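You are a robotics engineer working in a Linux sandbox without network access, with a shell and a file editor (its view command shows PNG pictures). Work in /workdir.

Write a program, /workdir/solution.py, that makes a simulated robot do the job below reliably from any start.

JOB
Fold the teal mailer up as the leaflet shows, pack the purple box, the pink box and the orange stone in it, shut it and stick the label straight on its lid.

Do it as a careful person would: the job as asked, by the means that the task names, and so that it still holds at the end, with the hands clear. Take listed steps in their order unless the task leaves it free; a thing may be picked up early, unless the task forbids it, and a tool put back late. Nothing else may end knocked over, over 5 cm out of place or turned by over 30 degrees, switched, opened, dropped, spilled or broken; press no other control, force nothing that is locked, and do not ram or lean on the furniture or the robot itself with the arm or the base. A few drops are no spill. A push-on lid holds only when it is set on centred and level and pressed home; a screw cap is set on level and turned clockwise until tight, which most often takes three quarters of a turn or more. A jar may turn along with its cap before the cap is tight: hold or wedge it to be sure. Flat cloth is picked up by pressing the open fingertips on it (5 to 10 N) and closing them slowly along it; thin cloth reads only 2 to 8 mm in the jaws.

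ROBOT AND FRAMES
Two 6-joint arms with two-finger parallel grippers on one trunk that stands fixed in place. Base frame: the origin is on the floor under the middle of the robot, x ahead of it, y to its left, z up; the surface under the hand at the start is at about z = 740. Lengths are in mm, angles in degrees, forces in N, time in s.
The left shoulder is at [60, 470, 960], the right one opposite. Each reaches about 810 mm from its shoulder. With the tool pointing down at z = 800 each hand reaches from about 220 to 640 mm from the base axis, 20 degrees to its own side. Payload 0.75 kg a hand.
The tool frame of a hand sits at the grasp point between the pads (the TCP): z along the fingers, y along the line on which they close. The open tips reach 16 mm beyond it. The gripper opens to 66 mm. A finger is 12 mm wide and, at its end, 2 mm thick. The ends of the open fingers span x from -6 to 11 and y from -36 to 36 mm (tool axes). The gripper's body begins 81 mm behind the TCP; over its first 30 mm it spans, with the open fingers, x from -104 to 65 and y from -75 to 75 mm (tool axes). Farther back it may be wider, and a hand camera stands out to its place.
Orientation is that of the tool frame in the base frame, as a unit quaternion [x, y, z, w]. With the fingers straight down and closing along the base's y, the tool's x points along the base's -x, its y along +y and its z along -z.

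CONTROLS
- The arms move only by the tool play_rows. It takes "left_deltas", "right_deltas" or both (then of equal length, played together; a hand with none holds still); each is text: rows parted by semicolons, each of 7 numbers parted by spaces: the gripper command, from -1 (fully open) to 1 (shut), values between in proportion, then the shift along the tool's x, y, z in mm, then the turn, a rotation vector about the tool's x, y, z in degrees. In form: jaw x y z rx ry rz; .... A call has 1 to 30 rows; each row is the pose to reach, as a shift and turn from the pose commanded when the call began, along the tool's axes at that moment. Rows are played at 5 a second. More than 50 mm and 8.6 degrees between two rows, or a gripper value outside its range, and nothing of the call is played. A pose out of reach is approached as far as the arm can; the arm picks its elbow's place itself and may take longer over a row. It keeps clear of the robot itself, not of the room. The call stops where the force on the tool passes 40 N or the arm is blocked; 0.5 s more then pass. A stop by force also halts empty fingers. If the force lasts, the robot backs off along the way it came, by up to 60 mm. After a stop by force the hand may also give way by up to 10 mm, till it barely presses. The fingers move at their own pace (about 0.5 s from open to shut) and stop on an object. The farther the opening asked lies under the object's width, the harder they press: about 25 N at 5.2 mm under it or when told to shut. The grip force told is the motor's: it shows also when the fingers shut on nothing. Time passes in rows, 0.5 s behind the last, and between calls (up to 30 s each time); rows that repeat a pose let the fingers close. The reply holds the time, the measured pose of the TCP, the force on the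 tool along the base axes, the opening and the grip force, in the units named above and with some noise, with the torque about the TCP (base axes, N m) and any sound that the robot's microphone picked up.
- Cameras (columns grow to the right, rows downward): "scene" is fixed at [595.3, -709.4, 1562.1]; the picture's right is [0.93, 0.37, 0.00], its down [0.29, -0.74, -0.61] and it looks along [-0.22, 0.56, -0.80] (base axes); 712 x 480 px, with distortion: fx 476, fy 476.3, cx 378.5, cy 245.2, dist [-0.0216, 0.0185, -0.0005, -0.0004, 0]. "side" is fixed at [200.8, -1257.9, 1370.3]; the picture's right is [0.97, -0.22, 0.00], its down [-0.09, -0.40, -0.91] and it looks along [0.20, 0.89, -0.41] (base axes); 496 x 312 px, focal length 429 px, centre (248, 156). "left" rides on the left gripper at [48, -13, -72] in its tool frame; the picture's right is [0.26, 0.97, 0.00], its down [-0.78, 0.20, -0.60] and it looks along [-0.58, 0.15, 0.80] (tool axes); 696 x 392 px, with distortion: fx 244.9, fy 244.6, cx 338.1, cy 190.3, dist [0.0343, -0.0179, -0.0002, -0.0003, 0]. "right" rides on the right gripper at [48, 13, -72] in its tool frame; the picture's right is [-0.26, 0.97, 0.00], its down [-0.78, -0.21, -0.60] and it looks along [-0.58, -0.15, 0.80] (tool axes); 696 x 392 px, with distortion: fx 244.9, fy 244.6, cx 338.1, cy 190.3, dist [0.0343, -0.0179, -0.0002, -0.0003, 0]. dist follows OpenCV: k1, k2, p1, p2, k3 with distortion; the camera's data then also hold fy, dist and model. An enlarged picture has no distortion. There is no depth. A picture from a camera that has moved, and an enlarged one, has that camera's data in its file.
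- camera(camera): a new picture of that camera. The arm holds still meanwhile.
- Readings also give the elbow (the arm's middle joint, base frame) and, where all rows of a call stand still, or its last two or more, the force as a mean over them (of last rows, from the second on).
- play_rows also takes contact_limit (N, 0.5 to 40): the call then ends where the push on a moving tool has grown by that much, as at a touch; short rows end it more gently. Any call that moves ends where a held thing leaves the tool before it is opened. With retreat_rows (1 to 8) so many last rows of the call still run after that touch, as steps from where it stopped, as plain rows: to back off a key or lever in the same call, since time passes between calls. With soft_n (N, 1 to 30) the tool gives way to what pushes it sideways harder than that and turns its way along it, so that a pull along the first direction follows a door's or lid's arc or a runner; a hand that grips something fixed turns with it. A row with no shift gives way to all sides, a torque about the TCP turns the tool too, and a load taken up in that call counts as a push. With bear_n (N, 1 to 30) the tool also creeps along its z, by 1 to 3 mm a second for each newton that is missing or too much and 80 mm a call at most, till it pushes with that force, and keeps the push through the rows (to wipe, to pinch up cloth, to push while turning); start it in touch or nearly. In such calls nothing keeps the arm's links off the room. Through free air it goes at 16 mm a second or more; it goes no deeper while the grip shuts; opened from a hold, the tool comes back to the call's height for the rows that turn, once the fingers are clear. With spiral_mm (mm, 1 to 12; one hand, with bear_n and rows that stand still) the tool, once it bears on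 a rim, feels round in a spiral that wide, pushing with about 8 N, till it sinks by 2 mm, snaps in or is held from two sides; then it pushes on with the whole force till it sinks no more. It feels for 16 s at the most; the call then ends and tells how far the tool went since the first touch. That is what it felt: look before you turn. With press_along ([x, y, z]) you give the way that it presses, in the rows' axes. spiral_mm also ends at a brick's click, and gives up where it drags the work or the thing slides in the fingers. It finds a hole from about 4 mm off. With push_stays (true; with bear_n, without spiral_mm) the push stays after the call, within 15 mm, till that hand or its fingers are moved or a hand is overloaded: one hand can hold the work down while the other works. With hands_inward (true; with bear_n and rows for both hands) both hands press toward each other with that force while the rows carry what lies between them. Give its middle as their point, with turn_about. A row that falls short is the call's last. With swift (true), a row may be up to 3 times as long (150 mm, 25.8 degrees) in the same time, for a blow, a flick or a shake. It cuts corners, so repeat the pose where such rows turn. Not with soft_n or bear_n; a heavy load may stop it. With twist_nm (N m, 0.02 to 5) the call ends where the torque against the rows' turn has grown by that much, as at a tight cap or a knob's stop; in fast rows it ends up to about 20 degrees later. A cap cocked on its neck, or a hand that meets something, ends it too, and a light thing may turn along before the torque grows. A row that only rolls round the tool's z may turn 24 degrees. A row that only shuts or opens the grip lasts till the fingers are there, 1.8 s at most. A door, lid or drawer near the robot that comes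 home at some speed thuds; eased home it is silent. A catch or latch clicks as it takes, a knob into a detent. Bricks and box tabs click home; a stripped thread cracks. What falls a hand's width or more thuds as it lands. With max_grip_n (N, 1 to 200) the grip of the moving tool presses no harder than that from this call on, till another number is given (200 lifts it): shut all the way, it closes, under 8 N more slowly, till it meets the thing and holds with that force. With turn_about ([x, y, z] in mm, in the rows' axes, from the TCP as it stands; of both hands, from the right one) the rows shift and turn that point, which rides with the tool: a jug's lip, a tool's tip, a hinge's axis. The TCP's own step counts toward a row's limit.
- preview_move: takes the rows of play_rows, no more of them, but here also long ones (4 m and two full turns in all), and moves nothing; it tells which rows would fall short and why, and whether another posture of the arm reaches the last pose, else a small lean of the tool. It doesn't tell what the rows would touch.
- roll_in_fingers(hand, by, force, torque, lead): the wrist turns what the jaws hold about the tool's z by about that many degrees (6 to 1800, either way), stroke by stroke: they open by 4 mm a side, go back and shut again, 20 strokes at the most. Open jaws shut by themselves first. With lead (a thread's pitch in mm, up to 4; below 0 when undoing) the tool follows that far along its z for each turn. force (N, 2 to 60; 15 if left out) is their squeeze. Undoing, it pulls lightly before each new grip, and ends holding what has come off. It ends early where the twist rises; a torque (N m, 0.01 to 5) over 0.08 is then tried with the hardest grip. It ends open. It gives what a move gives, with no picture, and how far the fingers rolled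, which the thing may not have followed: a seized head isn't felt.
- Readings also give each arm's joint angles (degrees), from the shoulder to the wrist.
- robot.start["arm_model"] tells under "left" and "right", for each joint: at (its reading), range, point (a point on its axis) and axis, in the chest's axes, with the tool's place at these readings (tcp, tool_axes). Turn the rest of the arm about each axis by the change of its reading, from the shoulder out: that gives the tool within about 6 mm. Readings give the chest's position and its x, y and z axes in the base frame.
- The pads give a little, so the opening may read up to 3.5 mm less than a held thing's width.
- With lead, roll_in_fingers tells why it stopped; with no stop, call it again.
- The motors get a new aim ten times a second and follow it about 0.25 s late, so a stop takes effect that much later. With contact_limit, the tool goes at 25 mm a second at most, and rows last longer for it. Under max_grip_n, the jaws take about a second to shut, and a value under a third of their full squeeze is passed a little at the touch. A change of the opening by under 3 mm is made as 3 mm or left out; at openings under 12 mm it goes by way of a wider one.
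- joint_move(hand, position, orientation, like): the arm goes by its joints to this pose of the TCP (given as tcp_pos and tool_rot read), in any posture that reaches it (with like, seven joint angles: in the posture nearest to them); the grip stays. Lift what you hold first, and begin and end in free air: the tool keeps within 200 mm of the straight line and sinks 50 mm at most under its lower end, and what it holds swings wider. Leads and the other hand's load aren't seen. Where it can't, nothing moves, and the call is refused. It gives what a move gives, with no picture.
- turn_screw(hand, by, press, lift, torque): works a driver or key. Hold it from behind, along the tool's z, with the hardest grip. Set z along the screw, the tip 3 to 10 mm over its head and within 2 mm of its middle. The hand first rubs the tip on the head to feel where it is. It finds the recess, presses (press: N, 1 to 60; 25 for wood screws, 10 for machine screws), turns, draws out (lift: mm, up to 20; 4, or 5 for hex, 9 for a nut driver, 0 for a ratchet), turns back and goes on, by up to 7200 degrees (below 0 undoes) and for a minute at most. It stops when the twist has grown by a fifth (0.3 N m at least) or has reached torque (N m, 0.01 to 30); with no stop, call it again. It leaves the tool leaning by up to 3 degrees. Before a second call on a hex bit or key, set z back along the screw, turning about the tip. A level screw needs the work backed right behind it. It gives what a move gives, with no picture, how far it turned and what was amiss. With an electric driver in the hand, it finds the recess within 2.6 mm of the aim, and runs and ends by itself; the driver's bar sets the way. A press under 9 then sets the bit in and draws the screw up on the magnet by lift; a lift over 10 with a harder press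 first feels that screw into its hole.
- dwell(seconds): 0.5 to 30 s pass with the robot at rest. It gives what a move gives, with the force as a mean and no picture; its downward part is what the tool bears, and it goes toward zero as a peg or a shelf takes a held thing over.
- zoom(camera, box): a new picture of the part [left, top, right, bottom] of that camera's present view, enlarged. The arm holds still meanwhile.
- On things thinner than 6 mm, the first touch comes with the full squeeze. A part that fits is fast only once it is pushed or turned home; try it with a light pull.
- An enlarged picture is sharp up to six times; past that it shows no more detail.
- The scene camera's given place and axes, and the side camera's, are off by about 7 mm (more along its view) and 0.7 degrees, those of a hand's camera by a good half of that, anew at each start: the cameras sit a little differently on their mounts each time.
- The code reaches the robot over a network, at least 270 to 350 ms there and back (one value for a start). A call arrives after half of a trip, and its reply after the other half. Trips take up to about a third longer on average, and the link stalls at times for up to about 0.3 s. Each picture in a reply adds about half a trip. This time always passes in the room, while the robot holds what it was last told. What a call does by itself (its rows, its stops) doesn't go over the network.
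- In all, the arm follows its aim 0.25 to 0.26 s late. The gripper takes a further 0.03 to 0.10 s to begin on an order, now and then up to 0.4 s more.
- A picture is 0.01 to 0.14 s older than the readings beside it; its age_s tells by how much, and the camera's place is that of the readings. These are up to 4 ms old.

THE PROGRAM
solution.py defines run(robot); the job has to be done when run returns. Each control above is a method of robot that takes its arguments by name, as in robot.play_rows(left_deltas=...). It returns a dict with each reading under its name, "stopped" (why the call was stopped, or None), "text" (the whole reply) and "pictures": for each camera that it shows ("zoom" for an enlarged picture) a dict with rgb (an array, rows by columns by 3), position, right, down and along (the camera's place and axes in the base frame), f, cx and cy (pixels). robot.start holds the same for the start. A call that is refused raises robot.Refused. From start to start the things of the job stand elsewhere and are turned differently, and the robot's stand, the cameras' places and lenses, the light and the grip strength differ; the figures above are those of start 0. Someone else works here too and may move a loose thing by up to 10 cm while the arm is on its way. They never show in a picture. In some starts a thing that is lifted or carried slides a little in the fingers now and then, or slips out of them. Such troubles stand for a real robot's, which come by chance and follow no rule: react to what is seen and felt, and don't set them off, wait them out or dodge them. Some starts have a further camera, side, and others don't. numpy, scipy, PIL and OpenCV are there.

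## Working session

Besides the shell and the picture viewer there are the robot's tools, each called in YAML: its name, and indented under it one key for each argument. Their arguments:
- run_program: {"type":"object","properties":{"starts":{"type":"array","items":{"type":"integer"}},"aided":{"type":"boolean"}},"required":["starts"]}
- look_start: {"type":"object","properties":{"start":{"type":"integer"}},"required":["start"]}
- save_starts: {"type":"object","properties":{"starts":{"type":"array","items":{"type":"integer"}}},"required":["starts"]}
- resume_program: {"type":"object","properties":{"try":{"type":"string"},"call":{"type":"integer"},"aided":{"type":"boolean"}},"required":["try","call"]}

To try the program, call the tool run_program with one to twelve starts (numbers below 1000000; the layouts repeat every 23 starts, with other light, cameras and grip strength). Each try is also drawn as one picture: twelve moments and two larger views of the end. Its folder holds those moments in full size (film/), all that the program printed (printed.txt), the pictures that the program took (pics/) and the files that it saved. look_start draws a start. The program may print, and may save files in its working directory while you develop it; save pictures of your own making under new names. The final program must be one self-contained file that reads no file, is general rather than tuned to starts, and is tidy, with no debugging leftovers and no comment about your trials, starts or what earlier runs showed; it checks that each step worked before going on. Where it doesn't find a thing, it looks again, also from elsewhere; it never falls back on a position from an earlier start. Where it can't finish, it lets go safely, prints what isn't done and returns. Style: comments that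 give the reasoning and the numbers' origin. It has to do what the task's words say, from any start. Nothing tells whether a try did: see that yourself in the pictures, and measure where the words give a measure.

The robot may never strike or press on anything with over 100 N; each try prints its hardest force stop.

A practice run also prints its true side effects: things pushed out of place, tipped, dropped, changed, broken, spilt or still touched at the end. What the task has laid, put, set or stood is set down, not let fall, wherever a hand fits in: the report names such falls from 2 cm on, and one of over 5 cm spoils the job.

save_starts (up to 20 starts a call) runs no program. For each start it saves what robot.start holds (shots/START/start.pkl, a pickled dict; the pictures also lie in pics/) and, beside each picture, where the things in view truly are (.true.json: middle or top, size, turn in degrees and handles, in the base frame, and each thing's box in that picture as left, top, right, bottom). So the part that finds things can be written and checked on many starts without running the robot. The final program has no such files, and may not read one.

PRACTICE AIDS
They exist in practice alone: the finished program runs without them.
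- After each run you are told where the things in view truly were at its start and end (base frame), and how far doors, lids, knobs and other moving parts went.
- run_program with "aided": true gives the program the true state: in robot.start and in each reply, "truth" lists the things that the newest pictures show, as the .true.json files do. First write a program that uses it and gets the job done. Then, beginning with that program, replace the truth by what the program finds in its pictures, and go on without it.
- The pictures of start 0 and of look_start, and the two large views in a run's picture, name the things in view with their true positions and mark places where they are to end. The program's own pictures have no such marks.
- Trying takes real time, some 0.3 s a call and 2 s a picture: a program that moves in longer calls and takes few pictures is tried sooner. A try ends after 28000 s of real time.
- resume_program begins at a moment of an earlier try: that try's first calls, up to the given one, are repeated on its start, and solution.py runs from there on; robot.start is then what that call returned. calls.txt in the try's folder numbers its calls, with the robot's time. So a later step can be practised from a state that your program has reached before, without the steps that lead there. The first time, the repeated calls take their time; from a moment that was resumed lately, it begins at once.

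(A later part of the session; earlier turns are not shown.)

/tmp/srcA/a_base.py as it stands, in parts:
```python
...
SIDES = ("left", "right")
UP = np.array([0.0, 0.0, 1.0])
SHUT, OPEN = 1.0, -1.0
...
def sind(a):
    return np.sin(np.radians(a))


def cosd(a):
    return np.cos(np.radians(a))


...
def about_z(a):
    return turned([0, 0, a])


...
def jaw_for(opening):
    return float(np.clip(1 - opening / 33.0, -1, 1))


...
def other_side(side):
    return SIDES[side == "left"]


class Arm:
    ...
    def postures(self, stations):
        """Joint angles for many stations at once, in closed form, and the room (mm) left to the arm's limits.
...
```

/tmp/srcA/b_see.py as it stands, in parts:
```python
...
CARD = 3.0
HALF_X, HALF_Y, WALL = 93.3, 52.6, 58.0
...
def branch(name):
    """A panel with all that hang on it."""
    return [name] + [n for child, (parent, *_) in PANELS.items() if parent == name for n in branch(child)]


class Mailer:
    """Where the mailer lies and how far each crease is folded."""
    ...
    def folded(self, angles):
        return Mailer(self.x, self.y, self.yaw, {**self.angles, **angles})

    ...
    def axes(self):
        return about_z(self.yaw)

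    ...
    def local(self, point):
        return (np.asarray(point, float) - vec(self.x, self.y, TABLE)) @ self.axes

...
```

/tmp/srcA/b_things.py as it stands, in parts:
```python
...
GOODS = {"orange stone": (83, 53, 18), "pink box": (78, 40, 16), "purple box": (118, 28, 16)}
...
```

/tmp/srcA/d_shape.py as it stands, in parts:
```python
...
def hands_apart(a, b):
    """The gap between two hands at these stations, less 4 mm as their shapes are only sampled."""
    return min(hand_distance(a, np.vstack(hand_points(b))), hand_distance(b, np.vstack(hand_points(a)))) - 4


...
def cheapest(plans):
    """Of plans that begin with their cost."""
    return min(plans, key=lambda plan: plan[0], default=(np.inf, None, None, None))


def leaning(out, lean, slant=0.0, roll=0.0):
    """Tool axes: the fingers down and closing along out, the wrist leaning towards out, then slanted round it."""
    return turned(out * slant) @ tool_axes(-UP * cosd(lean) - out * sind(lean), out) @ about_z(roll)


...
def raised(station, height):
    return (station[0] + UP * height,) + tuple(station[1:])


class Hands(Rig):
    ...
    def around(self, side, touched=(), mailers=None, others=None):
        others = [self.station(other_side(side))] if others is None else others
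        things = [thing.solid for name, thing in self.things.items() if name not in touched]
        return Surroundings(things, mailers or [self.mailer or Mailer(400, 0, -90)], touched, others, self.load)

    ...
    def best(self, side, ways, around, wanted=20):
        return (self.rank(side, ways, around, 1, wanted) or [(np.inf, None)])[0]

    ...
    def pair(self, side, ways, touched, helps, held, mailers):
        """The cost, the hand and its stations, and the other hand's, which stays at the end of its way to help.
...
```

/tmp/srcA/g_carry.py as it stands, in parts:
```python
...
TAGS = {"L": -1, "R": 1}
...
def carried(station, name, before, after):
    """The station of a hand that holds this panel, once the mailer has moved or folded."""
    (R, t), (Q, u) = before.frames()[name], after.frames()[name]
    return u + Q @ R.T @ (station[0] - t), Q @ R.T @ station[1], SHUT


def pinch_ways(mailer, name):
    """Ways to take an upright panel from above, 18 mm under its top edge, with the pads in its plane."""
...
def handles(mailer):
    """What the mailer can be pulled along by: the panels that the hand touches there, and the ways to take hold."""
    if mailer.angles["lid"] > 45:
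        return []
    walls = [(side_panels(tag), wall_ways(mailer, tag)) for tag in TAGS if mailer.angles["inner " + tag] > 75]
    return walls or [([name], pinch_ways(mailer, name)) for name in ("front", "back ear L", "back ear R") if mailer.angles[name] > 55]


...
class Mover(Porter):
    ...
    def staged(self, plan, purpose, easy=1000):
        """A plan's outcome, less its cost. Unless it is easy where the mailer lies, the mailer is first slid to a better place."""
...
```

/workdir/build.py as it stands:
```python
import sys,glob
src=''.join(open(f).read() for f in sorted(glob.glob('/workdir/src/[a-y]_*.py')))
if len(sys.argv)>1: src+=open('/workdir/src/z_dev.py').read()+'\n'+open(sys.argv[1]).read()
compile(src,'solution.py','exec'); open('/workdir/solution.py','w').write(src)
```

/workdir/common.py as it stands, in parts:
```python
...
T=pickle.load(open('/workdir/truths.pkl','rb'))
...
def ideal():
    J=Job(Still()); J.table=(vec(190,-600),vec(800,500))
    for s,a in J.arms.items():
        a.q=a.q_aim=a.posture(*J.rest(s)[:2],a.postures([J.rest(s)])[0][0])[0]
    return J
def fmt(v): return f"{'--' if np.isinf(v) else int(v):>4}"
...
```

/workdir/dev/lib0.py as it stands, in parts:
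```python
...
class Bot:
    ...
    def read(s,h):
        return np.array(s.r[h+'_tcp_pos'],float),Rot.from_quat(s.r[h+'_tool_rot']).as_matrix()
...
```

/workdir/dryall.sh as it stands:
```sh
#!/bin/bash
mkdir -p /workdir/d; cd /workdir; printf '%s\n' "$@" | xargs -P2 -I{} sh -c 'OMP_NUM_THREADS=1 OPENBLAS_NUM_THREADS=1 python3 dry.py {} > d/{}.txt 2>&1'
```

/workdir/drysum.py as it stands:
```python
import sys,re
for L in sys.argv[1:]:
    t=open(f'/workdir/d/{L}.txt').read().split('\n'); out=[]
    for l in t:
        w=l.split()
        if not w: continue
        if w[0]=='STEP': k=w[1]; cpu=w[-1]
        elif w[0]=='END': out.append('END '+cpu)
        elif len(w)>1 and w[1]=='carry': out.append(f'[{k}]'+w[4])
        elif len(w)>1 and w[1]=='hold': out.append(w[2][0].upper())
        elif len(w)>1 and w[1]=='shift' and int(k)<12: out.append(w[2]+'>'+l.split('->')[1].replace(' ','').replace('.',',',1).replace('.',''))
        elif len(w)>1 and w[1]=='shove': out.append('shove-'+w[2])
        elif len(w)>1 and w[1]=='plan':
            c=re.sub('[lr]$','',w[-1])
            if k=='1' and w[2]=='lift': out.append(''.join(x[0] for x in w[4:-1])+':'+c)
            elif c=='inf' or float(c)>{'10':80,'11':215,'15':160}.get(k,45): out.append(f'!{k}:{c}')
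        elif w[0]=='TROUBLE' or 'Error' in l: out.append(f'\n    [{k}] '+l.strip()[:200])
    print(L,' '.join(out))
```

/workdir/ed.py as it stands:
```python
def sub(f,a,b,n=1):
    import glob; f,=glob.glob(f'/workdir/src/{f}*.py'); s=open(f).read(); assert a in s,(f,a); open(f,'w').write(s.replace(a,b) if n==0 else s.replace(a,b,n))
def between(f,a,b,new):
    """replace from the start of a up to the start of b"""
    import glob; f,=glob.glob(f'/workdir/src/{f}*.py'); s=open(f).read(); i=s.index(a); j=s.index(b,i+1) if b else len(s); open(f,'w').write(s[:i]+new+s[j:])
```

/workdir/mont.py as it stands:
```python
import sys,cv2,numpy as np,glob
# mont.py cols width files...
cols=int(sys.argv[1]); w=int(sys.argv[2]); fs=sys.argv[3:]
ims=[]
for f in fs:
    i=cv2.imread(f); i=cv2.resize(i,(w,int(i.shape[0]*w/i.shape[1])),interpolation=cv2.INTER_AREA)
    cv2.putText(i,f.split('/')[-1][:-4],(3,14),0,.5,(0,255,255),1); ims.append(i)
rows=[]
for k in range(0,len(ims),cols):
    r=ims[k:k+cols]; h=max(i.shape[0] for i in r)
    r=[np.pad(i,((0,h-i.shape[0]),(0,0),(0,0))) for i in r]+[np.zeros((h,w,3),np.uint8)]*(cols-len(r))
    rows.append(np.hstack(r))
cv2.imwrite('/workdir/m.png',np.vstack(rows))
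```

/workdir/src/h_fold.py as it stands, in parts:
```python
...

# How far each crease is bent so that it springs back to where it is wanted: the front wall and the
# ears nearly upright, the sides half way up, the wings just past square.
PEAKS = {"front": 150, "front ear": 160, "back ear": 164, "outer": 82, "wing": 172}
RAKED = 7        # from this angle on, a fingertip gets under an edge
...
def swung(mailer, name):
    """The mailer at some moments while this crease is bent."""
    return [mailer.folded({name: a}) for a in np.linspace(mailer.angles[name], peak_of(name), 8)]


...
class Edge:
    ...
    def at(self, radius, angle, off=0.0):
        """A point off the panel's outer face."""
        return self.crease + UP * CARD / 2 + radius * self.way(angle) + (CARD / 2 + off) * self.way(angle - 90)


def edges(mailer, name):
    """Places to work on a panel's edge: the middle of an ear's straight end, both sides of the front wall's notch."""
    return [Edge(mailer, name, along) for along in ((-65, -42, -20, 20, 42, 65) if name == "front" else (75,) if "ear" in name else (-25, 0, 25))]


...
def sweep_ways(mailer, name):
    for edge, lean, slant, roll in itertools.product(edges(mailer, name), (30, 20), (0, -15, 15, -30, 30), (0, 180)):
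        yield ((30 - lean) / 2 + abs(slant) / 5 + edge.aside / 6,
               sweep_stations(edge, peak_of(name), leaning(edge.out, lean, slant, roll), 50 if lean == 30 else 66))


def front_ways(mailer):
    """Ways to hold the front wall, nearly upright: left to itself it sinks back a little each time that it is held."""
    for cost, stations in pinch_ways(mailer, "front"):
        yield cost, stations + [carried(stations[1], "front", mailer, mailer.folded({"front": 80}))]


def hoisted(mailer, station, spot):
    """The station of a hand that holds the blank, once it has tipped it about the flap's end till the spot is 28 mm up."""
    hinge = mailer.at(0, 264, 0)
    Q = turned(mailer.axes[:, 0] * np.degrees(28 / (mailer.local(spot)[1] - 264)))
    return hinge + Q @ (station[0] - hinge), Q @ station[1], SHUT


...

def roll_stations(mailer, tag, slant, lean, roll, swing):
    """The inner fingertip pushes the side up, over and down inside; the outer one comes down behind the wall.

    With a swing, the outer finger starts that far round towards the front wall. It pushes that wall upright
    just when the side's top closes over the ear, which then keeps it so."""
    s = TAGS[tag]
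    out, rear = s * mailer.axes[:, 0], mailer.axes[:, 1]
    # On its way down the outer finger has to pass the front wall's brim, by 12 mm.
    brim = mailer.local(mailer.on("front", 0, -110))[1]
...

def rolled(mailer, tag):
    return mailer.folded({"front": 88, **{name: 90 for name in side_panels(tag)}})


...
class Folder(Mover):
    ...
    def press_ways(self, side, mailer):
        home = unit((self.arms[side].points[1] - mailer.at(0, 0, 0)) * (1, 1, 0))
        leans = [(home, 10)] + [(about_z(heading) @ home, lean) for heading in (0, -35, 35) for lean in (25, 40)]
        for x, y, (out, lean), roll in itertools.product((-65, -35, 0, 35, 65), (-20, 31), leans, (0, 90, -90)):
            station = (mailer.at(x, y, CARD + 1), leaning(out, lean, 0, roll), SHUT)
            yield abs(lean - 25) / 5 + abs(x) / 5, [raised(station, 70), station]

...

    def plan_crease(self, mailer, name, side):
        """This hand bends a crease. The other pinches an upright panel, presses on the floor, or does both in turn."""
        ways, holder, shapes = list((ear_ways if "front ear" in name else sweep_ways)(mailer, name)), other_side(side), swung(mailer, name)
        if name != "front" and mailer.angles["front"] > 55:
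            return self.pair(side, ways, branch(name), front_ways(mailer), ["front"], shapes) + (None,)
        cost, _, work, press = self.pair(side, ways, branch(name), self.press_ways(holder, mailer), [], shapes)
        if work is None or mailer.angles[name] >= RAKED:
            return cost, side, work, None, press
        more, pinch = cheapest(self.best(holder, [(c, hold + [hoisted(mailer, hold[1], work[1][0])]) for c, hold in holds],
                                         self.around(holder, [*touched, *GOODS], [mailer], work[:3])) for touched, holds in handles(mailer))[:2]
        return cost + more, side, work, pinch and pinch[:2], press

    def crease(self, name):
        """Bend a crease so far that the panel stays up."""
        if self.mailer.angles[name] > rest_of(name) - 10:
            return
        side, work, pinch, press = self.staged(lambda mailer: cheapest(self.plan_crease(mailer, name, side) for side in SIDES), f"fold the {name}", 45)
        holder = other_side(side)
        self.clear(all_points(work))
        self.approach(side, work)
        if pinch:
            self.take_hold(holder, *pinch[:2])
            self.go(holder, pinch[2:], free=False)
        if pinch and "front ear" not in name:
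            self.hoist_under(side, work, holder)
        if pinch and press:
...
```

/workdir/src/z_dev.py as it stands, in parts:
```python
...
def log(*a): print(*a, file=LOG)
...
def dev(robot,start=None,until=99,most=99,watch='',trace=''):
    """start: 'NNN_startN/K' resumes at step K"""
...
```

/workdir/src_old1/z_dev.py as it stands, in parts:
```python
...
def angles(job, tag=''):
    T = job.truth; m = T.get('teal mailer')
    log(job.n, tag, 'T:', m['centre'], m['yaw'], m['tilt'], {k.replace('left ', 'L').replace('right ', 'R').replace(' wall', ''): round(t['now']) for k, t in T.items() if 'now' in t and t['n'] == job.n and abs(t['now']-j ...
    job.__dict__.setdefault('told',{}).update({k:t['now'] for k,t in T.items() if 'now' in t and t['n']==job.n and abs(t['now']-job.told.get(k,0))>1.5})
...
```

View /workdir/m.png

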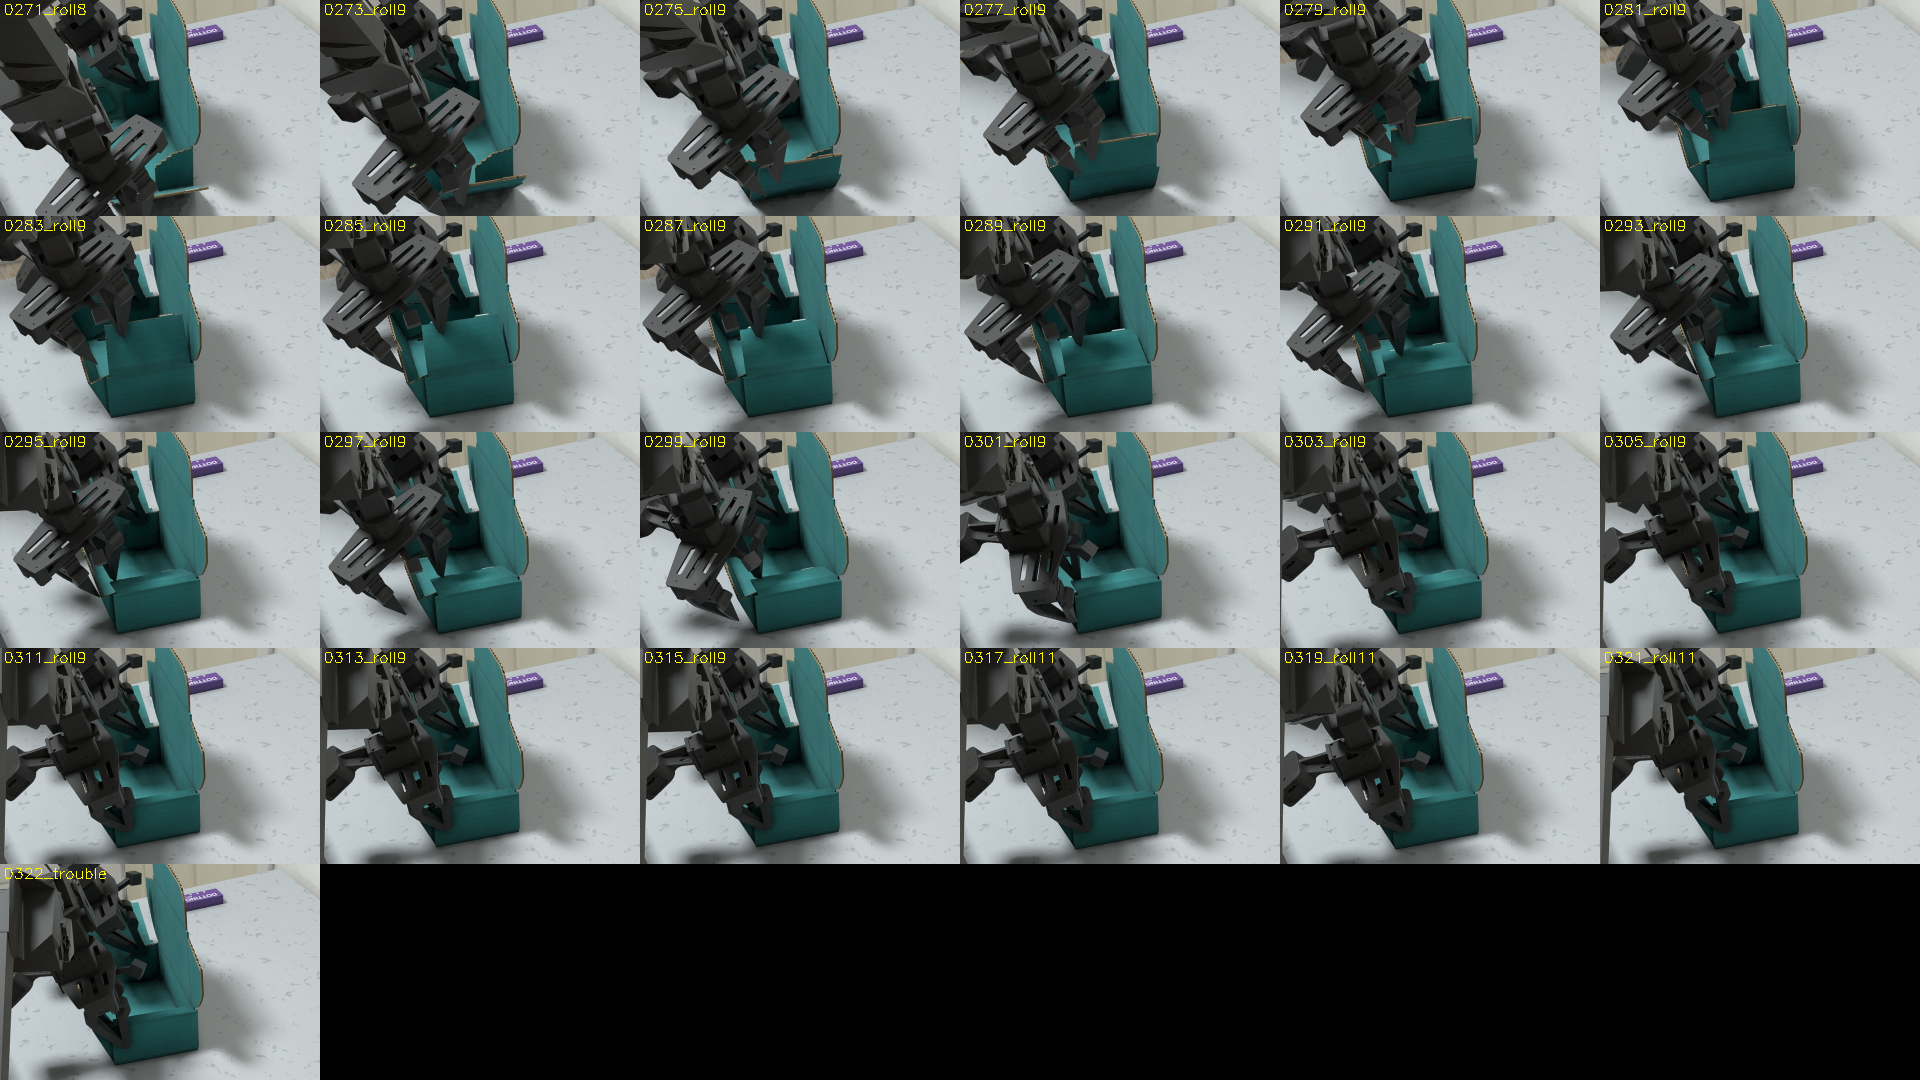

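```bash
cd /workdir && pkill -f dryall; pkill xargs; pkill -f dry.py; sleep 1; cat /tmp/A.txt | cut -c1-200; grep -n 'for name in ("' src/k_job.py; sed -n 76,100p src/b_see.py
```

```text
0 purple>[638,279] [2](380,30,-78) pink>[338,-346] L !2:47 [4](380,90,-102) L END cpu=34
1 orange>[423,-412] [3](380,90,-90) purple>[398,363] L END cpu=21
2 [3](380,150,-90) purple>[300,423] L END cpu=16
3 [2](380,30,-78) orange>[567,-215] L !2:47 [4](380,120,-102) purple>[592,335] L END cpu=36
4 [2](405,60,-102) orange>[417,-536] purple>[617,289] R END cpu=44
5 [3](380,90,-90) purple>[625,288] R END cpu=19
6 [2](380,90,-78) orange>[575,-362] pink>[325,-337] L !2:47 !4:60 END cpu=36
7 [2](380,120,-78) orange>[425,-437] purple>[400,388] L !2:47 !4:49 END cpu=36
8 [2](405,180,-90) purple>[519,409] L !2:53 !4:57 [6](380,150,-102) L END cpu=28
9 [2](380,120,-78) orange>[294,-404] purple>[344,421] L !2:47 !4:49 END cpu=36
10 [2](430,60,-90) orange>[392,-460] purple>[617,290] L !2:53 END cpu=29
11 purple>[521,385] [2](380,120,-102) L !2:61 END cpu=23
12 [2](405,60,-102) purple>[607,290] R END cpu=22
13 orange>[336,-325] [3](380,60,-90) R END cpu=16
14 orange>[400,-390] [2](380,150,-78) purple>[350,435] L !4:70 
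    [5] TROUBLE 124 the right hand cannot reach [337. 112. 828.] ['crease', 'hoist_under', 'go', 'joint_path']
15 purple>[369,365] [3](380,150,-102) purple>[369,415] L END cpu=19
16 [4](380,120,-90) pink>[363,-320] L END cpu=17
17 !2:67 [3](380,150,-90) orange>[460,-335] L [6](355,180,-102) L END cpu=24
18 [2](430,0,-90) R !2:48 END cpu=15
19 [2](405,150,-90) L !2:51 [6](355,120,-102) L END cpu=15
20 purple>[411,404] pink>[361,-421] [5](380,150,-102) purple>[411,429] L END cpu=22
21 [2](380,30,-78) purple>[600,293] L !2:47 [4](380,60,-102) L END cpu=31
22 [2](380,90,-102) purple>[650,278] R !2:54 END cpu=24
30:                  for name in ("back ear L", "back ear R", "front", "front ear L", "front ear R", "outer L", "outer R")]
def mirrored(half):
    return half + [(-x, y) for x, y in half[::-1] if x]


def panels():
    """name: (parent, a point on its crease, the way from the crease into the panel, outline)."""
    made = {
        "floor": (None, (0, 0), (0, 1), mirrored([(HALF_X, -HALF_Y), (HALF_X, HALF_Y)])),
        "front": ("floor", (0, -HALF_Y), (0, -1), mirrored([(0, -100), (7, -103), (10, -110), (91, -110), (91, -HALF_Y)])),
        "back": ("floor", (0, HALF_Y), (0, 1), mirrored([(91, HALF_Y), (91, 111.5)])),
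        "lid": ("back", (0, 110.7), (0, 1), mirrored([(83, 111.5), (83, 213)])),
        "flap": ("lid", (0, 211.7), (0, 1), mirrored([(78, 213), (78, 240), (76, 250), (71, 257.5), (63, 262.5), (54, 264)])),
    }
    ear = [(91, 55), (135, 55), (139.5, 59), (139.5, 93), (114, 108), (91, 108.5)]
    for s, tag in ((-1, "L"), (1, "R")):
        for name, parent, crease, outline in (
                ("front ear", "front", 90.0, [(x, -y) for x, y in ear]),
                ("back ear", "back", 90.0, ear),
                ("wing", "lid", 82.0, [(83, 113), (100, 118.5), (110, 126.5), (120, 139), (132, 157), (132, 189), (83, 205)]),
                ("outer", "floor", HALF_X, [(HALF_X, -54), (152.5, -54), (152.5, 54), (HALF_X, 54)]),
                ("top", "outer " + tag, 151.3, [(152.5, -50), (158.2, -49.7), (158.2, 49.7), (152.5, 50)]),
                ("inner", "top " + tag, 158.2, [(158.2, -49.7), (215.2, -46.7), (215.2, 46.7), (158.2, 49.7)])):
            made[f"{name} {tag}"] = (parent, (s * crease, 0), (s, 0), [(s * x, y) for x, y in outline])
    return {name: (parent, vec(*at, 0), vec(*way, 0), np.array(outline, float))
            for name, (parent, at, way, outline) in made.items()}
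```

```bash
cd /workdir && cat > /tmp/e2.py <<'E'
from ed import *
sub('h_','"front": 150,','"front": 164,')
sub('h_','''the front wall and the
# ears nearly upright,''','''the front wall and the
# ears upright,''')
between('h_','def front_ways(','def hoisted(','''def front_ways(mailer):
    """Ways to hold the front wall, leaning out just enough for its ears to swing clear of the floor."""
    for cost, stations in pinch_ways(mailer, "front"):
        yield cost, stations + [carried(stations[1], "front", mailer, mailer.folded({"front": 85}))]


''')
between('h_','def roll_stations(','def rolled(','''def roll_stations(mailer, tag, slant, lean, roll):
    """The inner fingertip pushes the side up, over and down inside; the outer one comes down behind the wall."""
    s = TAGS[tag]
    out = s * mailer.axes[:, 0]

    def inner_tip(total, lean, depth=0):
        """The inner pad's end and the tool's axes, with the side's end folded over by total."""
        R = leaning(out, lean, s * slant)
        top = min(0.72 * total, 88)
        normal = out * cosd(total) + UP * sind(total)
        x, z = HALF_X - 7 * sind(top) - 43 * sind(total), 59.5 + 7 * cosd(top) + 43 * cosd(total)
        reach = (4.85 + 0.35 * depth) * abs(R[:, 0] @ normal) + (2.2 + 0.39 * depth) * max(0, R[:, 1] @ normal)
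        return mailer.at(s * x, 0, z) + normal * (CARD / 2 + reach), R

    def station(pad, R, opening):
        return pad + R[:, 1] * opening / 2, R @ about_z(roll), jaw_for(opening)

    # At first the side's edge rides on the finger's back, 14 mm from its end.
    pad, R = inner_tip(0, lean, 14)
    pad = pad - out * 14 * sind(lean)
    stations = [station(pad + 122 * (out * cosd(a) + UP * (sind(a) - 1)), R, 20) for a in np.linspace(mailer.angles["outer " + tag] - 6, 90, 6)]
    stations += [station(*inner_tip(total, lean), opening) for total, opening in ((20, 45), (40, 66), (60, 66), (80, 66), (100, 66))]
    for total, spare in ((115, 8), (127, 1), (140, 0), (152, 0), (162, 0)):
        pad, R = inner_tip(total, np.interp(total, [115, 162], [lean, 4]))
        stations.append(station(pad, R, min(66, (95 + spare - s * mailer.local(pad)[0]) / (R[:, 1] @ out))))
    # Rocking the shut jaws lifts the tabs over the floor, then draws them into their slots.
    stations += [(mailer.at(s * 90, 0, 18), leaning(out, lean, s * slant, roll), SHUT) for lean in (4, 8, -4)]
    return [raised(stations[0], 50)] + stations


def roll_ways(mailer, tag):
    for slant, lean, roll in itertools.product((16, 10, 24), (12, 4, 20), (0, 180)):
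        yield abs(slant - 16) / 4 + abs(lean - 12) / 4, roll_stations(mailer, tag, slant, lean, roll)


''')
between('h_','    def plan_crease(','    def crease(','''    def plan_crease(self, mailer, name, side):
        """This hand bends a crease. The other pinches an upright panel, presses on the floor, or does both in turn."""
        def hoisting(holds):
            return [(cost, hold + [hoisted(mailer, hold[-1], edges(mailer, name)[0].crease)] * ("front ear" not in name)) for cost, hold in holds]

        ways, holder, shapes = list((ear_ways if "front ear" in name else sweep_ways)(mailer, name)), other_side(side), swung(mailer, name)
        if name != "front" and mailer.angles["front"] > 55:
            cost, _, work, pinch = self.pair(side, ways, branch(name), hoisting(front_ways(mailer)), ["front"], shapes)
            return cost, side, work, pinch and pinch[:3], None
        cost, _, work, press = self.pair(side, ways, branch(name), self.press_ways(holder, mailer), [], shapes)
        if work is None or mailer.angles[name] >= RAKED:
            return cost, side, work, None, press
        more, pinch = cheapest(self.best(holder, hoisting(holds), self.around(holder, [*touched, *GOODS], [mailer], work[:3]))
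                               for touched, holds in handles(mailer))[:2]
        return cost + more, side, work, pinch and pinch[:2], press

''')
E
PYTHONPATH=. python3 /tmp/e2.py; git -C /workdir status >/dev/null 2>&1 || (git init -q . && printf 'runs\nshots\nstart0\nd\n*.pkl\n*.png\n__pycache__\n' > .gitignore); git add src *.py *.sh >/dev/null 2>&1; git -c user.name=a -c user.email=a@b commit -qm wip; UNTIL=9 timeout 560 ./dryall.sh $(seq 0 22); python3 drysum.py $(seq 0 22) | cut -c1-200
```

```text
0 purple>[638,279] [4](405,90,-102) L !4:63 END cpu=20
1 orange>[423,-412] [5](380,150,-102) purple>[473,413] L purple>[548,363] END cpu=26
2 [3](380,120,-102) pink>[425,-427] purple>[300,398] L !4:75 END cpu=30
3 [4](380,30,-78) orange>[567,-215] L !4:63 !6:46 END cpu=27
4 [4](405,60,-102) orange>[417,-536] purple>[617,289] L !4:63 END cpu=43
5 [2](380,30,-90) L R [4](380,30,-78) L !4:63 !6:46 purple>[600,288] END cpu=30
6 [3](380,120,-90) orange>[575,-362] pink>[325,-337] L [4](405,150,-90) L !4:57 purple>[375,463] END cpu=38
7 [4](405,150,-90) orange>[425,-437] purple>[400,413] L !4:57 purple>[575,388] END cpu=33
8 [4](405,150,-78) orange>[519,-366] L !4:51 !6:57 purple>[494,434] [8](380,180,-102) L END cpu=36
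9 [4](405,150,-90) purple>[594,421] L !4:57 orange>[294,-404] END cpu=25
10 [3](380,60,-90) orange>[392,-460] purple>[617,290] L [4](405,60,-102) L !4:63 END cpu=27
11 purple>[521,385] purple>[646,385] [5](380,90,-90) L pink>[546,-340] END cpu=21
12 [4](430,30,-90) purple>[607,290] L !4:55 END cpu=21
13 !4:50 orange>[336,-325] [5](380,120,-102) purple>[386,400] L purple>[386,425] END cpu=37
14 orange>[400,-390] [4](430,150,-90) purple>[350,410] L !6:54 END cpu=38
15 purple>[369,365] [6](380,60,-90) L orange>[444,-435] END cpu=20
16 [3](355,60,-90) pink>[363,-320] L [4](380,60,-78) L !4:61 !6:46 END cpu=35
17 [3](355,180,-102) orange>[460,-335] L [4](405,180,-78) purple>[560,415] L !4:48 !5:61 [6](355,150,-90) L END cpu=45
18 [4](430,30,-90) purple>[632,278] L !4:55 END cpu=21
19 [3](355,120,-102) L [4](405,150,-90) L !4:57 purple>[273,405] END cpu=28
20 purple>[411,404] [2](380,60,-90) pink>[361,-421] L R [4](405,150,-90) L !4:57 purple>[311,429] END cpu=34
21 [3](380,30,-90) purple>[600,293] L [4](430,30,-90) L !4:55 END cpu=24
22 [4](380,60,-78) purple>[650,278] L !4:61 !6:46 END cpu=27bash: git: command not found
bash: git: command not found
```

```bash
cd /workdir && cat > t6.py <<'E'
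exec(open('/workdir/common.py').read())
J=ideal()
def desc(J,m,side,st,k=1):
    s=st[k]; q,room=J.arms[side].postures(st); return f"{m.local(s[0]).round()} z{(m.axes.T@s[1][:,2]).round(2).tolist()} room{room.min():.0f}"
for ears in ({'back ear L':88},{'back ear L':88,'back ear R':88}):
  for pl in ((405,60,-90),(430,0,-90),(380,90,-90),(450,60,-90)):
    m=J.mailer=Mailer(*pl).folded(ears)
    for side in SIDES:
        c,_,work,pinch,press=J.plan_crease(m,'front',side); h=other_side(side)
        cw,w=J.best(side,sweep_ways(m,'front'),J.around(side,[*branch('front'),*GOODS],[m],[]))
        cp=J.pair(side,list(sweep_ways(m,'front')),branch('front'),J.press_ways(h,m),[],swung(m,'front'))[0]
        print(len(ears),pl,side,fmt(c),'work alone',fmt(cw),'pair',fmt(cp),*([] if np.isinf(c) else [desc(J,m,side,work),desc(J,m,h,press),'apart',round(min(hands_apart(a,press[1]) for a in work)),'pinch',desc(J,m,h,pinch)]))
E
python3 t6.py
```

```text
1 (405, 60, -90) left   -- work alone    8 pair   73
1 (405, 60, -90) right   64 work alone   11 pair   64 [ 65. -89.  18.] z[-0.24, 0.34, -0.91] room55 [-65.  31.   4.] z[0.42, 0.04, -0.91] room69 apart 28 pinch [-91.  80.  33.] z[0.03, 0.0, -1.0] room60
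1 (430, 0, -90) left   -- work alone    3 pair   28
1 (430, 0, -90) right   54 work alone    3 pair   51 [ 66. -98.  20.] z[-0.22, 0.5, -0.84] room35 [-35.  31.   4.] z[0.42, 0.02, -0.91] room46 apart 12 pinch [-91.  80.  33.] z[0.03, 0.26, -0.97] room49
1 (380, 90, -90) left   -- work alone   -- pair   --
1 (380, 90, -90) right   -- work alone   -- pair   --
1 (450, 60, -90) left   -- work alone    3 pair   32
1 (450, 60, -90) right   51 work alone    6 pair   48 [ 43. -98.  20.] z[-0.22, 0.5, -0.84] room48 [-65.  31.   4.] z[0.42, 0.06, -0.91] room69 apart 20 pinch [-91.  80.  33.] z[0.03, 0.26, -0.97] room63
2 (405, 60, -90) left   86 work alone    8 pair   81 [-65. -89.  18.] z[0.0, 0.34, -0.94] room74 [65. 31.  4.] z[-0.64, -0.02, -0.77] room47 apart 19 pinch [91. 80. 33.] z[-0.03, 0.5, -0.87] room47
2 (405, 60, -90) right   73 work alone   11 pair   72 [ 42. -89.  18.] z[-0.24, 0.34, -0.91] room55 [-65.  31.   4.] z[0.64, 0.06, -0.77] room71 apart 24 pinch [-91.  80.  33.] z[0.03, 0.0, -1.0] room60
2 (430, 0, -90) left   56 work alone    3 pair   54 [-66. -98.  20.] z[0.22, 0.5, -0.84] room35 [35. 31.  4.] z[-0.42, 0.02, -0.91] room47 apart 19 pinch [91. 80. 33.] z[-0.03, 0.26, -0.97] room49
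2 (430, 0, -90) right   54 work alone    3 pair   51 [ 66. -98.  20.] z[-0.22, 0.5, -0.84] room35 [-35.  31.   4.] z[0.42, 0.02, -0.91] room46 apart 12 pinch [-91.  80.  33.] z[0.03, 0.26, -0.97] room49
2 (380, 90, -90) left   -- work alone   -- pair   --
2 (380, 90, -90) right   -- work alone   -- pair   --
2 (450, 60, -90) left   71 work alone    3 pair   64 [-21. -98.  20.] z[0.22, 0.5, -0.84] room31 [65. 31.  4.] z[-0.64, 0.02, -0.77] room33 apart 16 pinch [91. 80. 33.] z[-0.03, 0.5, -0.87] room28
2 (450, 60, -90) right   51 work alone    6 pair   48 [ 43. -98.  20.] z[-0.22, 0.5, -0.84] room48 [-65.  31.   4.] z[0.42, 0.06, -0.91] room69 apart 20 pinch [-91.  80.  33.] z[0.03, 0.26, -0.97] room63
```

```bash
cd /workdir && cat > /tmp/e2.py <<'E'
from ed import *
sub('h_','f"fold the {name}", 45)','f"fold the {name}", 65 if name == "front" else 50)')
sub('h_','''        side, work, pinch, press = self.staged(lambda mailer: cheapest(self.plan_crease(mailer, name, side) for side in SIDES), f"fold the {name}", 65 if name == "front" else 50)''',
'''        side, work, pinch, press = self.staged(lambda mailer: cheapest(self.plan_crease(mailer, name, side) for side in SIDES),
                                               f"fold the {name}", 65 if name == "front" else 50)''')
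E
PYTHONPATH=. python3 /tmp/e2.py; cat > x.py <<'E'
def run(robot): dev(robot, most=2, trace='sweep roll')
E
python3 build.py x.py; cat > R <<'E'
#!/bin/bash
# compact view of all runs with the last number: R [grep -v pattern]
n=$(ls /workdir/runs | tail -1 | cut -d_ -f1)
for d in /workdir/runs/${n}_*; do echo "== $d"; grep -Ev "${1:-^NOTHING}" $d/log.txt | cut -c1-${W:-200}; done
ls /workdir/runs/${n}_*/s/*.png >/dev/null 2>&1 && python3 /workdir/mont.py ${C:-4} ${P:-450} /workdir/runs/${n}_*/s/*.png
E
chmod +x R
```

```text
(no output)
```

run_program:
  starts: [0,1,2,22]
  aided: true

```text
start 0: the program ran to its end; ended at 836 s after 287 calls; force stops 0; side effects: parcel right back ear is still touched; picture: runs/099_start0/film.png
truly, at the start (base frame, mm): teal mailer middle [381.0, 49.0, 741.0], turned -98.0 degrees; purple box middle [580.0, 199.0, 748.0], turned 20.0 degrees; teal mailer inside top [385.0, 48.0, 743.0], turned -98.0 degrees; pink box middle [355.0, -234.0, 748.0], turned 34.0 degrees; orange stone middle [581.0, -182.0, 749.0], turned 150.0 degrees; label middle [453.0, -355.0, 815.0], turned -90.0 degrees; teal mailer front wall middle [301.0, 59.0, 741.0], turned to -0.0 degrees (shut 90.0, open 0.0); teal mailer left front ear middle [316.0, 171.0, 741.0], turned to -0.0 degrees (shut 90.0, open 0.0); teal mailer left outer wall middle [397.0, 170.0, 741.0], turned to -0.0 degrees (shut 90.0, open 0.0); teal mailer back wall middle [462.0, 38.0, 741.0], turned to -0.0 degrees (shut 90.0, open 0.0); teal mailer right front ear middle [287.0, -53.0, 741.0], turned to -0.0 degrees (shut 90.0, open 0.0); teal mailer right outer wall middle [365.0, -73.0, 741.0], turned to -0.0 degrees (shut 90.0, open 0.0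); teal mailer left wall top middle [401.0, 202.0, 741.0], turned to 0.0 degrees (shut 90.0, open 0.0); teal mailer left back ear middle [475.0, 150.0, 741.0], turned to 0.0 degrees (shut 90.0, open 0.0); teal mailer right inner wall middle [357.0, -136.0, 741.0], turned to 0.0 degrees (shut 90.0, open 0.0); teal mailer right wall top middle [361.0, -105.0, 741.0], turned to 0.0 degrees (shut 90.0, open 0.0)
truly, at the end (base frame, mm): teal mailer middle [294.0, 21.0, 742.0], turned -91.0 degrees; purple box middle [613.0, 289.0, 748.0], turned 0.0 degrees; teal mailer inside top [297.0, 20.0, 744.0], turned -91.0 degrees; pink box middle [355.0, -234.0, 748.0], turned 34.0 degrees; orange stone middle [581.0, -182.0, 749.0], turned 150.0 degrees; label middle [453.0, -355.0, 815.0], turned -90.0 degrees; teal mailer right back ear middle [364.0, -71.0, 774.0], turned to 89.4 degrees (shut 90.0, open 0.0); teal mailer right outer wall middle [290.0, -97.0, 757.0], turned to 31.9 degrees (shut 90.0, open 0.0); teal mailer right wall top middle [289.0, -125.0, 774.0], turned to 0.9 degrees (shut 90.0, open 0.0); teal mailer right lid wing middle [449.0, -86.0, 774.0], turned to 1.2 degrees (shut 90.0, open 0.0); teal mailer back wall middle [374.0, 19.0, 753.0], turned to 13.0 degrees (shut 90.0, open 0.0); teal mailer right front ear middle [253.0, -74.0, 772.0], turned to 75.3 degrees (shut 90.0, open 0.0); teal mailer right inner wall middle [287.0, -151.0, 792.0], turned to 1.0 degrees (shut 90.0, open 0.0); teal mailer lid middle [451.0, 17.0, 774.0], turned to -0.6 degrees (shut 90.0, open 0.0); teal mailer front wall middle [233.0, 22.0, 767.0], turned to 76.2 degrees (shut 90.0, open 0.0); teal mailer left back ear middle [368.0, 111.0, 774.0], turned to 84.7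 degrees (shut 90.0, open 0.0)
truly, parts that move: teal mailer front wall turns from 90 (shut) to 0 (open) degrees: -0 at the start, -0 to 148.6 on the way, 76.2 at the end; teal mailer left front ear turns from 90 (shut) to 0 (open) degrees: -0 at the start, -29.5 to 151.8 on the way, 78.9 at the end; teal mailer left outer wall turns from 90 (shut) to 0 (open) degrees: -0 at the start, -0 to 76.3 on the way, 32.2 at the end; teal mailer back wall turns from 90 (shut) to 0 (open) degrees: -0 at the start, -0 to 14.7 on the way, 13 at the end; teal mailer right front ear turns from 90 (shut) to 0 (open) degrees: -0 at the start, -29.5 to 146.1 on the way, 75.3 at the end; teal mailer right outer wall turns from 90 (shut) to 0 (open) degrees: -0 at the start, -0 to 75.4 on the way, 31.9 at the end; teal mailer left wall top turns from 90 (shut) to 0 (open) degrees: 0 at the start, 0 to 7.8 on the way, 1 at the end; teal mailer left back ear turns from 90 (shut) to 0 (open) degrees: 0 at the start, 0 to 163.9 on the way, 84.7 at the end
While raising the walls and rolling the sides: the mailer is not to be seen in the shape that it should have.
While raising the walls and rolling the sides: the mailer is not to be seen in the shape that it should have.

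start 1: the program ran to its end; ended at 414 s after 152 calls; force stops 1, the hardest at 40 N; side effects: none; picture: runs/099_start1/film.png
truly, at the start (base frame, mm): teal mailer middle [351.0, 30.0, 741.0], turned -58.0 degrees; purple box middle [395.0, 362.0, 748.0], turned -48.0 degrees; teal mailer inside top [354.0, 32.0, 743.0], turned -58.0 degrees; pink box middle [281.0, -380.0, 748.0], turned -35.0 degrees; orange stone middle [314.0, -218.0, 749.0], turned 92.0 degrees; label middle [472.0, -249.0, 815.0], turned -108.0 degrees; teal mailer left outer wall middle [287.0, 135.0, 741.0], turned to -0.0 degrees (shut 90.0, open 0.0); teal mailer left back ear middle [360.0, 168.0, 741.0], turned to 0.0 degrees (shut 90.0, open 0.0); teal mailer back wall middle [421.0, 73.0, 741.0], turned to -0.0 degrees (shut 90.0, open 0.0); teal mailer left wall top middle [270.0, 162.0, 741.0], turned to 0.0 degrees (shut 90.0, open 0.0); teal mailer left front ear middle [224.0, 84.0, 741.0], turned to -0.0 degrees (shut 90.0, open 0.0); teal mailer left inner wall middle [253.0, 189.0, 741.0], turned to 0.0 degrees (shut 90.0, open 0.0); teal mailer front wall middle [282.0, -12.0, 741.0], turned to -0.0 degrees (shut 90.0, open 0.0); teal mailer left lid wing middle [435.0, 203.0, 741.0], turned to 0.0 degrees (shut 90.0, open 0.0); teal mailer lid middle [489.0, 115.0, 741.0], turned to -0.0 degrees (shut 90.0, open 0.0); label feeder middle [507.0, -260.0, 777.0], turned -108.0 degrees
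truly, at the end (base frame, mm): teal mailer middle [381.0, 44.0, 742.0], turned -54.0 degrees; purple box middle [395.0, 362.0, 748.0], turned -48.0 degrees; teal mailer inside top [384.0, 46.0, 743.0], turned -54.0 degrees; pink box middle [281.0, -380.0, 748.0], turned -35.0 degrees; orange stone middle [411.0, -421.0, 749.0], turned -178.0 degrees; label middle [472.0, -249.0, 815.0], turned -108.0 degrees; teal mailer right front ear middle [397.0, -84.0, 768.0], turned to -4.1 degrees (shut 90.0, open 0.0); teal mailer front wall middle [332.0, 8.0, 769.0], turned to 74.9 degrees (shut 90.0, open 0.0); teal mailer left front ear middle [265.0, 99.0, 768.0], turned to -4.1 degrees (shut 90.0, open 0.0); teal mailer right outer wall middle [452.0, -56.0, 742.0], turned to 0.0 degrees (shut 90.0, open 0.0); teal mailer right wall top middle [471.0, -82.0, 742.0], turned to 0.0 degrees (shut 90.0, open 0.0); teal mailer right back ear middle [499.0, 16.0, 764.0], turned to 85.0 degrees (shut 90.0, open 0.0); teal mailer left outer wall middle [309.0, 143.0, 742.0], turned to 0.1 degrees (shut 90.0, open 0.0); teal mailer left wall top middle [290.0, 169.0, 742.0], turned to 0.6 degrees (shut 90.0, open 0.0); teal mailer right inner wall middle [490.0, -108.0, 742.0], turned to 0.0 degrees (shut 90.0, open 0.0); teal mailer left inner wall middle [271.0, 195.0, 742.0], turned to 0.4 degrees (shut 90.0, open 0.0)
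truly, parts that move: teal mailer left outer wall turns from 90 (shut) to 0 (open) degrees: -0 at the start, -0 to 2.7 on the way, 0.1 at the end; teal mailer left back ear turns from 90 (shut) to 0 (open) degrees: 0 at the start, 0 to 166.6 on the way, 86.3 at the end; teal mailer back wall turns from 90 (shut) to 0 (open) degrees: -0 at the start, -0 to 3.9 on the way, -0 at the end; teal mailer left wall top turns from 90 (shut) to 0 (open) degrees: 0 at the start, 0 to 0.7 on the way, 0.6 at the end; teal mailer left front ear turns from 90 (shut) to 0 (open) degrees: -0 at the start, -14.9 to 2.1 on the way, -4.1 at the end; teal mailer left inner wall turns from 90 (shut) to 0 (open) degrees: 0 at the start, 0 to 0.5 on the way, 0.4 at the end; teal mailer front wall turns from 90 (shut) to 0 (open) degrees: -0 at the start, -0 to 141.7 on the way, 74.9 at the end; teal mailer left lid wing turns from 90 (shut) to 0 (open) degrees: 0 at the start, 0 to 1.5 on the way, 1.3 at the end
While folding the front: the right arm stopped short: stopped in row 17 (left hand): the force on the tool passed its limit at 40 N (the readings are from after the stop); the commanded pose is now the measured one.
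While folding the front ear L: the right hand has not got hold of the card.

start 2: the program ran to its end; ended at 407 s after 147 calls; force stops 2, the hardest at 62 N; side effects: none; picture: runs/099_start2/film.png
truly, at the start (base frame, mm): teal mailer middle [399.0, 59.0, 741.0], turned -20.0 degrees; purple box middle [297.0, 378.0, 748.0], turned 162.0 degrees; teal mailer inside top [400.0, 63.0, 743.0], turned -20.0 degrees; pink box middle [260.0, -95.0, 748.0], turned 17.0 degrees; orange stone middle [294.0, -320.0, 749.0], turned 62.0 degrees; label middle [442.0, -296.0, 815.0], turned -88.0 degrees; teal mailer left outer wall middle [284.0, 102.0, 741.0], turned to -0.0 degrees (shut 90.0, open 0.0); teal mailer left back ear middle [320.0, 174.0, 741.0], turned to 0.0 degrees (shut 90.0, open 0.0); teal mailer left wall top middle [253.0, 113.0, 741.0], turned to 0.0 degrees (shut 90.0, open 0.0); teal mailer back wall middle [427.0, 136.0, 741.0], turned to -0.0 degrees (shut 90.0, open 0.0); teal mailer left front ear middle [265.0, 23.0, 741.0], turned to -0.0 degrees (shut 90.0, open 0.0); teal mailer left inner wall middle [224.0, 124.0, 741.0], turned to 0.0 degrees (shut 90.0, open 0.0); teal mailer front wall middle [371.0, -17.0, 741.0], turned to -0.0 degrees (shut 90.0, open 0.0); teal mailer left lid wing middle [358.0, 247.0, 741.0], turned to 0.0 degrees (shut 90.0, open 0.0); teal mailer lid middle [454.0, 211.0, 741.0], turned to -0.0 degrees (shut 90.0, open 0.0); teal mailer right front ear middle [477.0, -55.0, 741.0], turned to -0.0 degrees (shut 90.0, open 0.0)
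truly, at the end (base frame, mm): teal mailer middle [375.0, 117.0, 741.0], turned -90.0 degrees; purple box middle [358.0, 414.0, 748.0], turned 180.0 degrees; teal mailer inside top [379.0, 117.0, 743.0], turned -90.0 degrees; pink box middle [260.0, -95.0, 748.0], turned 17.0 degrees; orange stone middle [294.0, -320.0, 749.0], turned 62.0 degrees; label middle [442.0, -296.0, 815.0], turned -88.0 degrees; teal mailer left inner wall middle [376.0, 303.0, 743.0], turned to 0.4 degrees (shut 90.0, open 0.0); teal mailer left wall top middle [376.0, 272.0, 742.0], turned to 0.6 degrees (shut 90.0, open 0.0); teal mailer left front ear middle [295.0, 230.0, 742.0], turned to 1.4 degrees (shut 90.0, open 0.0); teal mailer left outer wall middle [376.0, 239.0, 742.0], turned to 0.8 degrees (shut 90.0, open 0.0); teal mailer left back ear middle [456.0, 208.0, 764.0], turned to 86.7 degrees (shut 90.0, open 0.0); teal mailer front wall middle [294.0, 117.0, 742.0], turned to 0.1 degrees (shut 90.0, open 0.0); teal mailer left lid wing middle [537.0, 220.0, 742.0], turned to 1.2 degrees (shut 90.0, open 0.0); teal mailer back wall middle [457.0, 117.0, 741.0], turned to -0.0 degrees (shut 90.0, open 0.0); label feeder middle [479.0, -294.0, 777.0], turned -88.0 degrees; teal mailer lid middle [537.0, 117.0, 742.0], turned to 0.5 degrees (shut 90.0, open 0.0)
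truly, parts that move: teal mailer left outer wall turns from 90 (shut) to 0 (open) degrees: -0 at the start, -0 to 2.5 on the way, 0.8 at the end; teal mailer left back ear turns from 90 (shut) to 0 (open) degrees: 0 at the start, 0 to 167.2 on the way, 86.7 at the end; teal mailer left wall top turns from 90 (shut) to 0 (open) degrees: 0 at the start, 0 to 0.6 on the way, 0.6 at the end; teal mailer back wall turns from 90 (shut) to 0 (open) degrees: -0 at the start, -0 to -0 on the way, -0 at the end; teal mailer left front ear turns from 90 (shut) to 0 (open) degrees: -0 at the start, -0 to 1.8 on the way, 1.4 at the end; teal mailer left inner wall turns from 90 (shut) to 0 (open) degrees: 0 at the start, 0 to 0.4 on the way, 0.4 at the end; teal mailer front wall turns from 90 (shut) to 0 (open) degrees: -0 at the start, -0 to 0.1 on the way, 0.1 at the end; teal mailer left lid wing turns from 90 (shut) to 0 (open) degrees: 0 at the start, 0 to 1.3 on the way, 1.2 at the end
While folding up a first ear: the left arm stopped short: stopped in row 2 (left hand): the force on the tool passed its limit at 45 N (the readings are from after the stop); the commanded pose is now the measured one.
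While folding the front: the left arm stopped short: stopped in row 3 (left hand): the force on the tool passed its limit at 62 N (the readings are from after the stop); the commanded pose is now the measured one.

start 22: the program ran to its end; ended at 808 s after 276 calls; force stops 0; side effects: parcel front is still touched; picture: runs/099_start22/film.png
truly, at the start (base frame, mm): teal mailer middle [352.0, -22.0, 741.0], turned -92.0 degrees; purple box middle [481.0, 242.0, 748.0], turned -166.0 degrees; teal mailer inside top [356.0, -22.0, 743.0], turned -92.0 degrees; pink box middle [259.0, -388.0, 748.0], turned -93.0 degrees; orange stone middle [404.0, -512.0, 749.0], turned -100.0 degrees; label middle [342.0, -363.0, 815.0], turned -90.0 degrees; label feeder middle [379.0, -364.0, 777.0], turned -90.0 degrees; teal mailer right inner wall middle [347.0, -209.0, 741.0], turned to 0.0 degrees (shut 90.0, open 0.0); teal mailer front wall middle [271.0, -20.0, 741.0], turned to -0.0 degrees (shut 90.0, open 0.0); teal mailer right wall top middle [348.0, -177.0, 741.0], turned to 0.0 degrees (shut 90.0, open 0.0); teal mailer left front ear middle [275.0, 93.0, 741.0], turned to -0.0 degrees (shut 90.0, open 0.0); teal mailer left outer wall middle [355.0, 100.0, 741.0], turned to -0.0 degrees (shut 90.0, open 0.0); teal mailer right outer wall middle [349.0, -145.0, 741.0], turned to -0.0 degrees (shut 90.0, open 0.0); teal mailer left wall top middle [356.0, 133.0, 741.0], turned to 0.0 degrees (shut 90.0, open 0.0); teal mailer right front ear middle [269.0, -133.0, 741.0], turned to -0.0 degrees (shut 90.0, open 0.0); teal mailer back wall middle [434.0, -24.0, 741.0], turned to -0.0 degrees (shut 90.0, open 0.0)
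truly, at the end (base frame, mm): teal mailer middle [457.0, 34.0, 742.0], turned -77.0 degrees; purple box middle [616.0, 286.0, 748.0], turned -180.0 degrees; teal mailer inside top [461.0, 35.0, 744.0], turned -77.0 degrees; pink box middle [264.0, -505.0, 748.0], turned 179.0 degrees; orange stone middle [404.0, -512.0, 749.0], turned -100.0 degrees; label middle [342.0, -363.0, 815.0], turned -90.0 degrees; teal mailer front wall middle [385.0, 18.0, 761.0], turned to 42.4 degrees (shut 90.0, open 0.0); teal mailer left front ear middle [380.0, 113.0, 777.0], turned to 82.1 degrees (shut 90.0, open 0.0); teal mailer right front ear middle [421.0, -71.0, 777.0], turned to 77.5 degrees (shut 90.0, open 0.0); teal mailer left outer wall middle [431.0, 149.0, 758.0], turned to 33.2 degrees (shut 90.0, open 0.0); teal mailer left wall top middle [425.0, 176.0, 776.0], turned to 1.2 degrees (shut 90.0, open 0.0); teal mailer right outer wall middle [482.0, -80.0, 759.0], turned to 36.6 degrees (shut 90.0, open 0.0); teal mailer left inner wall middle [419.0, 201.0, 794.0], turned to 1.2 degrees (shut 90.0, open 0.0); teal mailer back wall middle [537.0, 52.0, 743.0], turned to -0.2 degrees (shut 90.0, open 0.0); teal mailer left back ear middle [515.0, 141.0, 766.0], turned to 85.5 degrees (shut 90.0, open 0.0); teal mailer right wall top middle [488.0, -105.0, 779.0], turned to 1.3 degrees (shut 90.0, open 0.0)
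truly, parts that move: teal mailer right inner wall turns from 90 (shut) to 0 (open) degrees: 0 at the start, 0 to 6.2 on the way, 1.4 at the end; teal mailer front wall turns from 90 (shut) to 0 (open) degrees: -0 at the start, -0 to 145.9 on the way, 42.4 at the end; teal mailer right wall top turns from 90 (shut) to 0 (open) degrees: 0 at the start, 0 to 7.1 on the way, 1.3 at the end; teal mailer left front ear turns from 90 (shut) to 0 (open) degrees: -0 at the start, -22.1 to 157.3 on the way, 82.1 at the end; teal mailer left outer wall turns from 90 (shut) to 0 (open) degrees: -0 at the start, -2.1 to 75.3 on the way, 33.2 at the end; teal mailer right outer wall turns from 90 (shut) to 0 (open) degrees: -0 at the start, -2.7 to 79 on the way, 36.6 at the end; teal mailer left wall top turns from 90 (shut) to 0 (open) degrees: 0 at the start, 0 to 7.4 on the way, 1.2 at the end; teal mailer right front ear turns from 90 (shut) to 0 (open) degrees: -0 at the start, -22.1 to 149.1 on the way, 77.5 at the end
While folding the front: the front has not stayed up.
While raising the walls and rolling the sides: the left hand has not got hold of the card.
```

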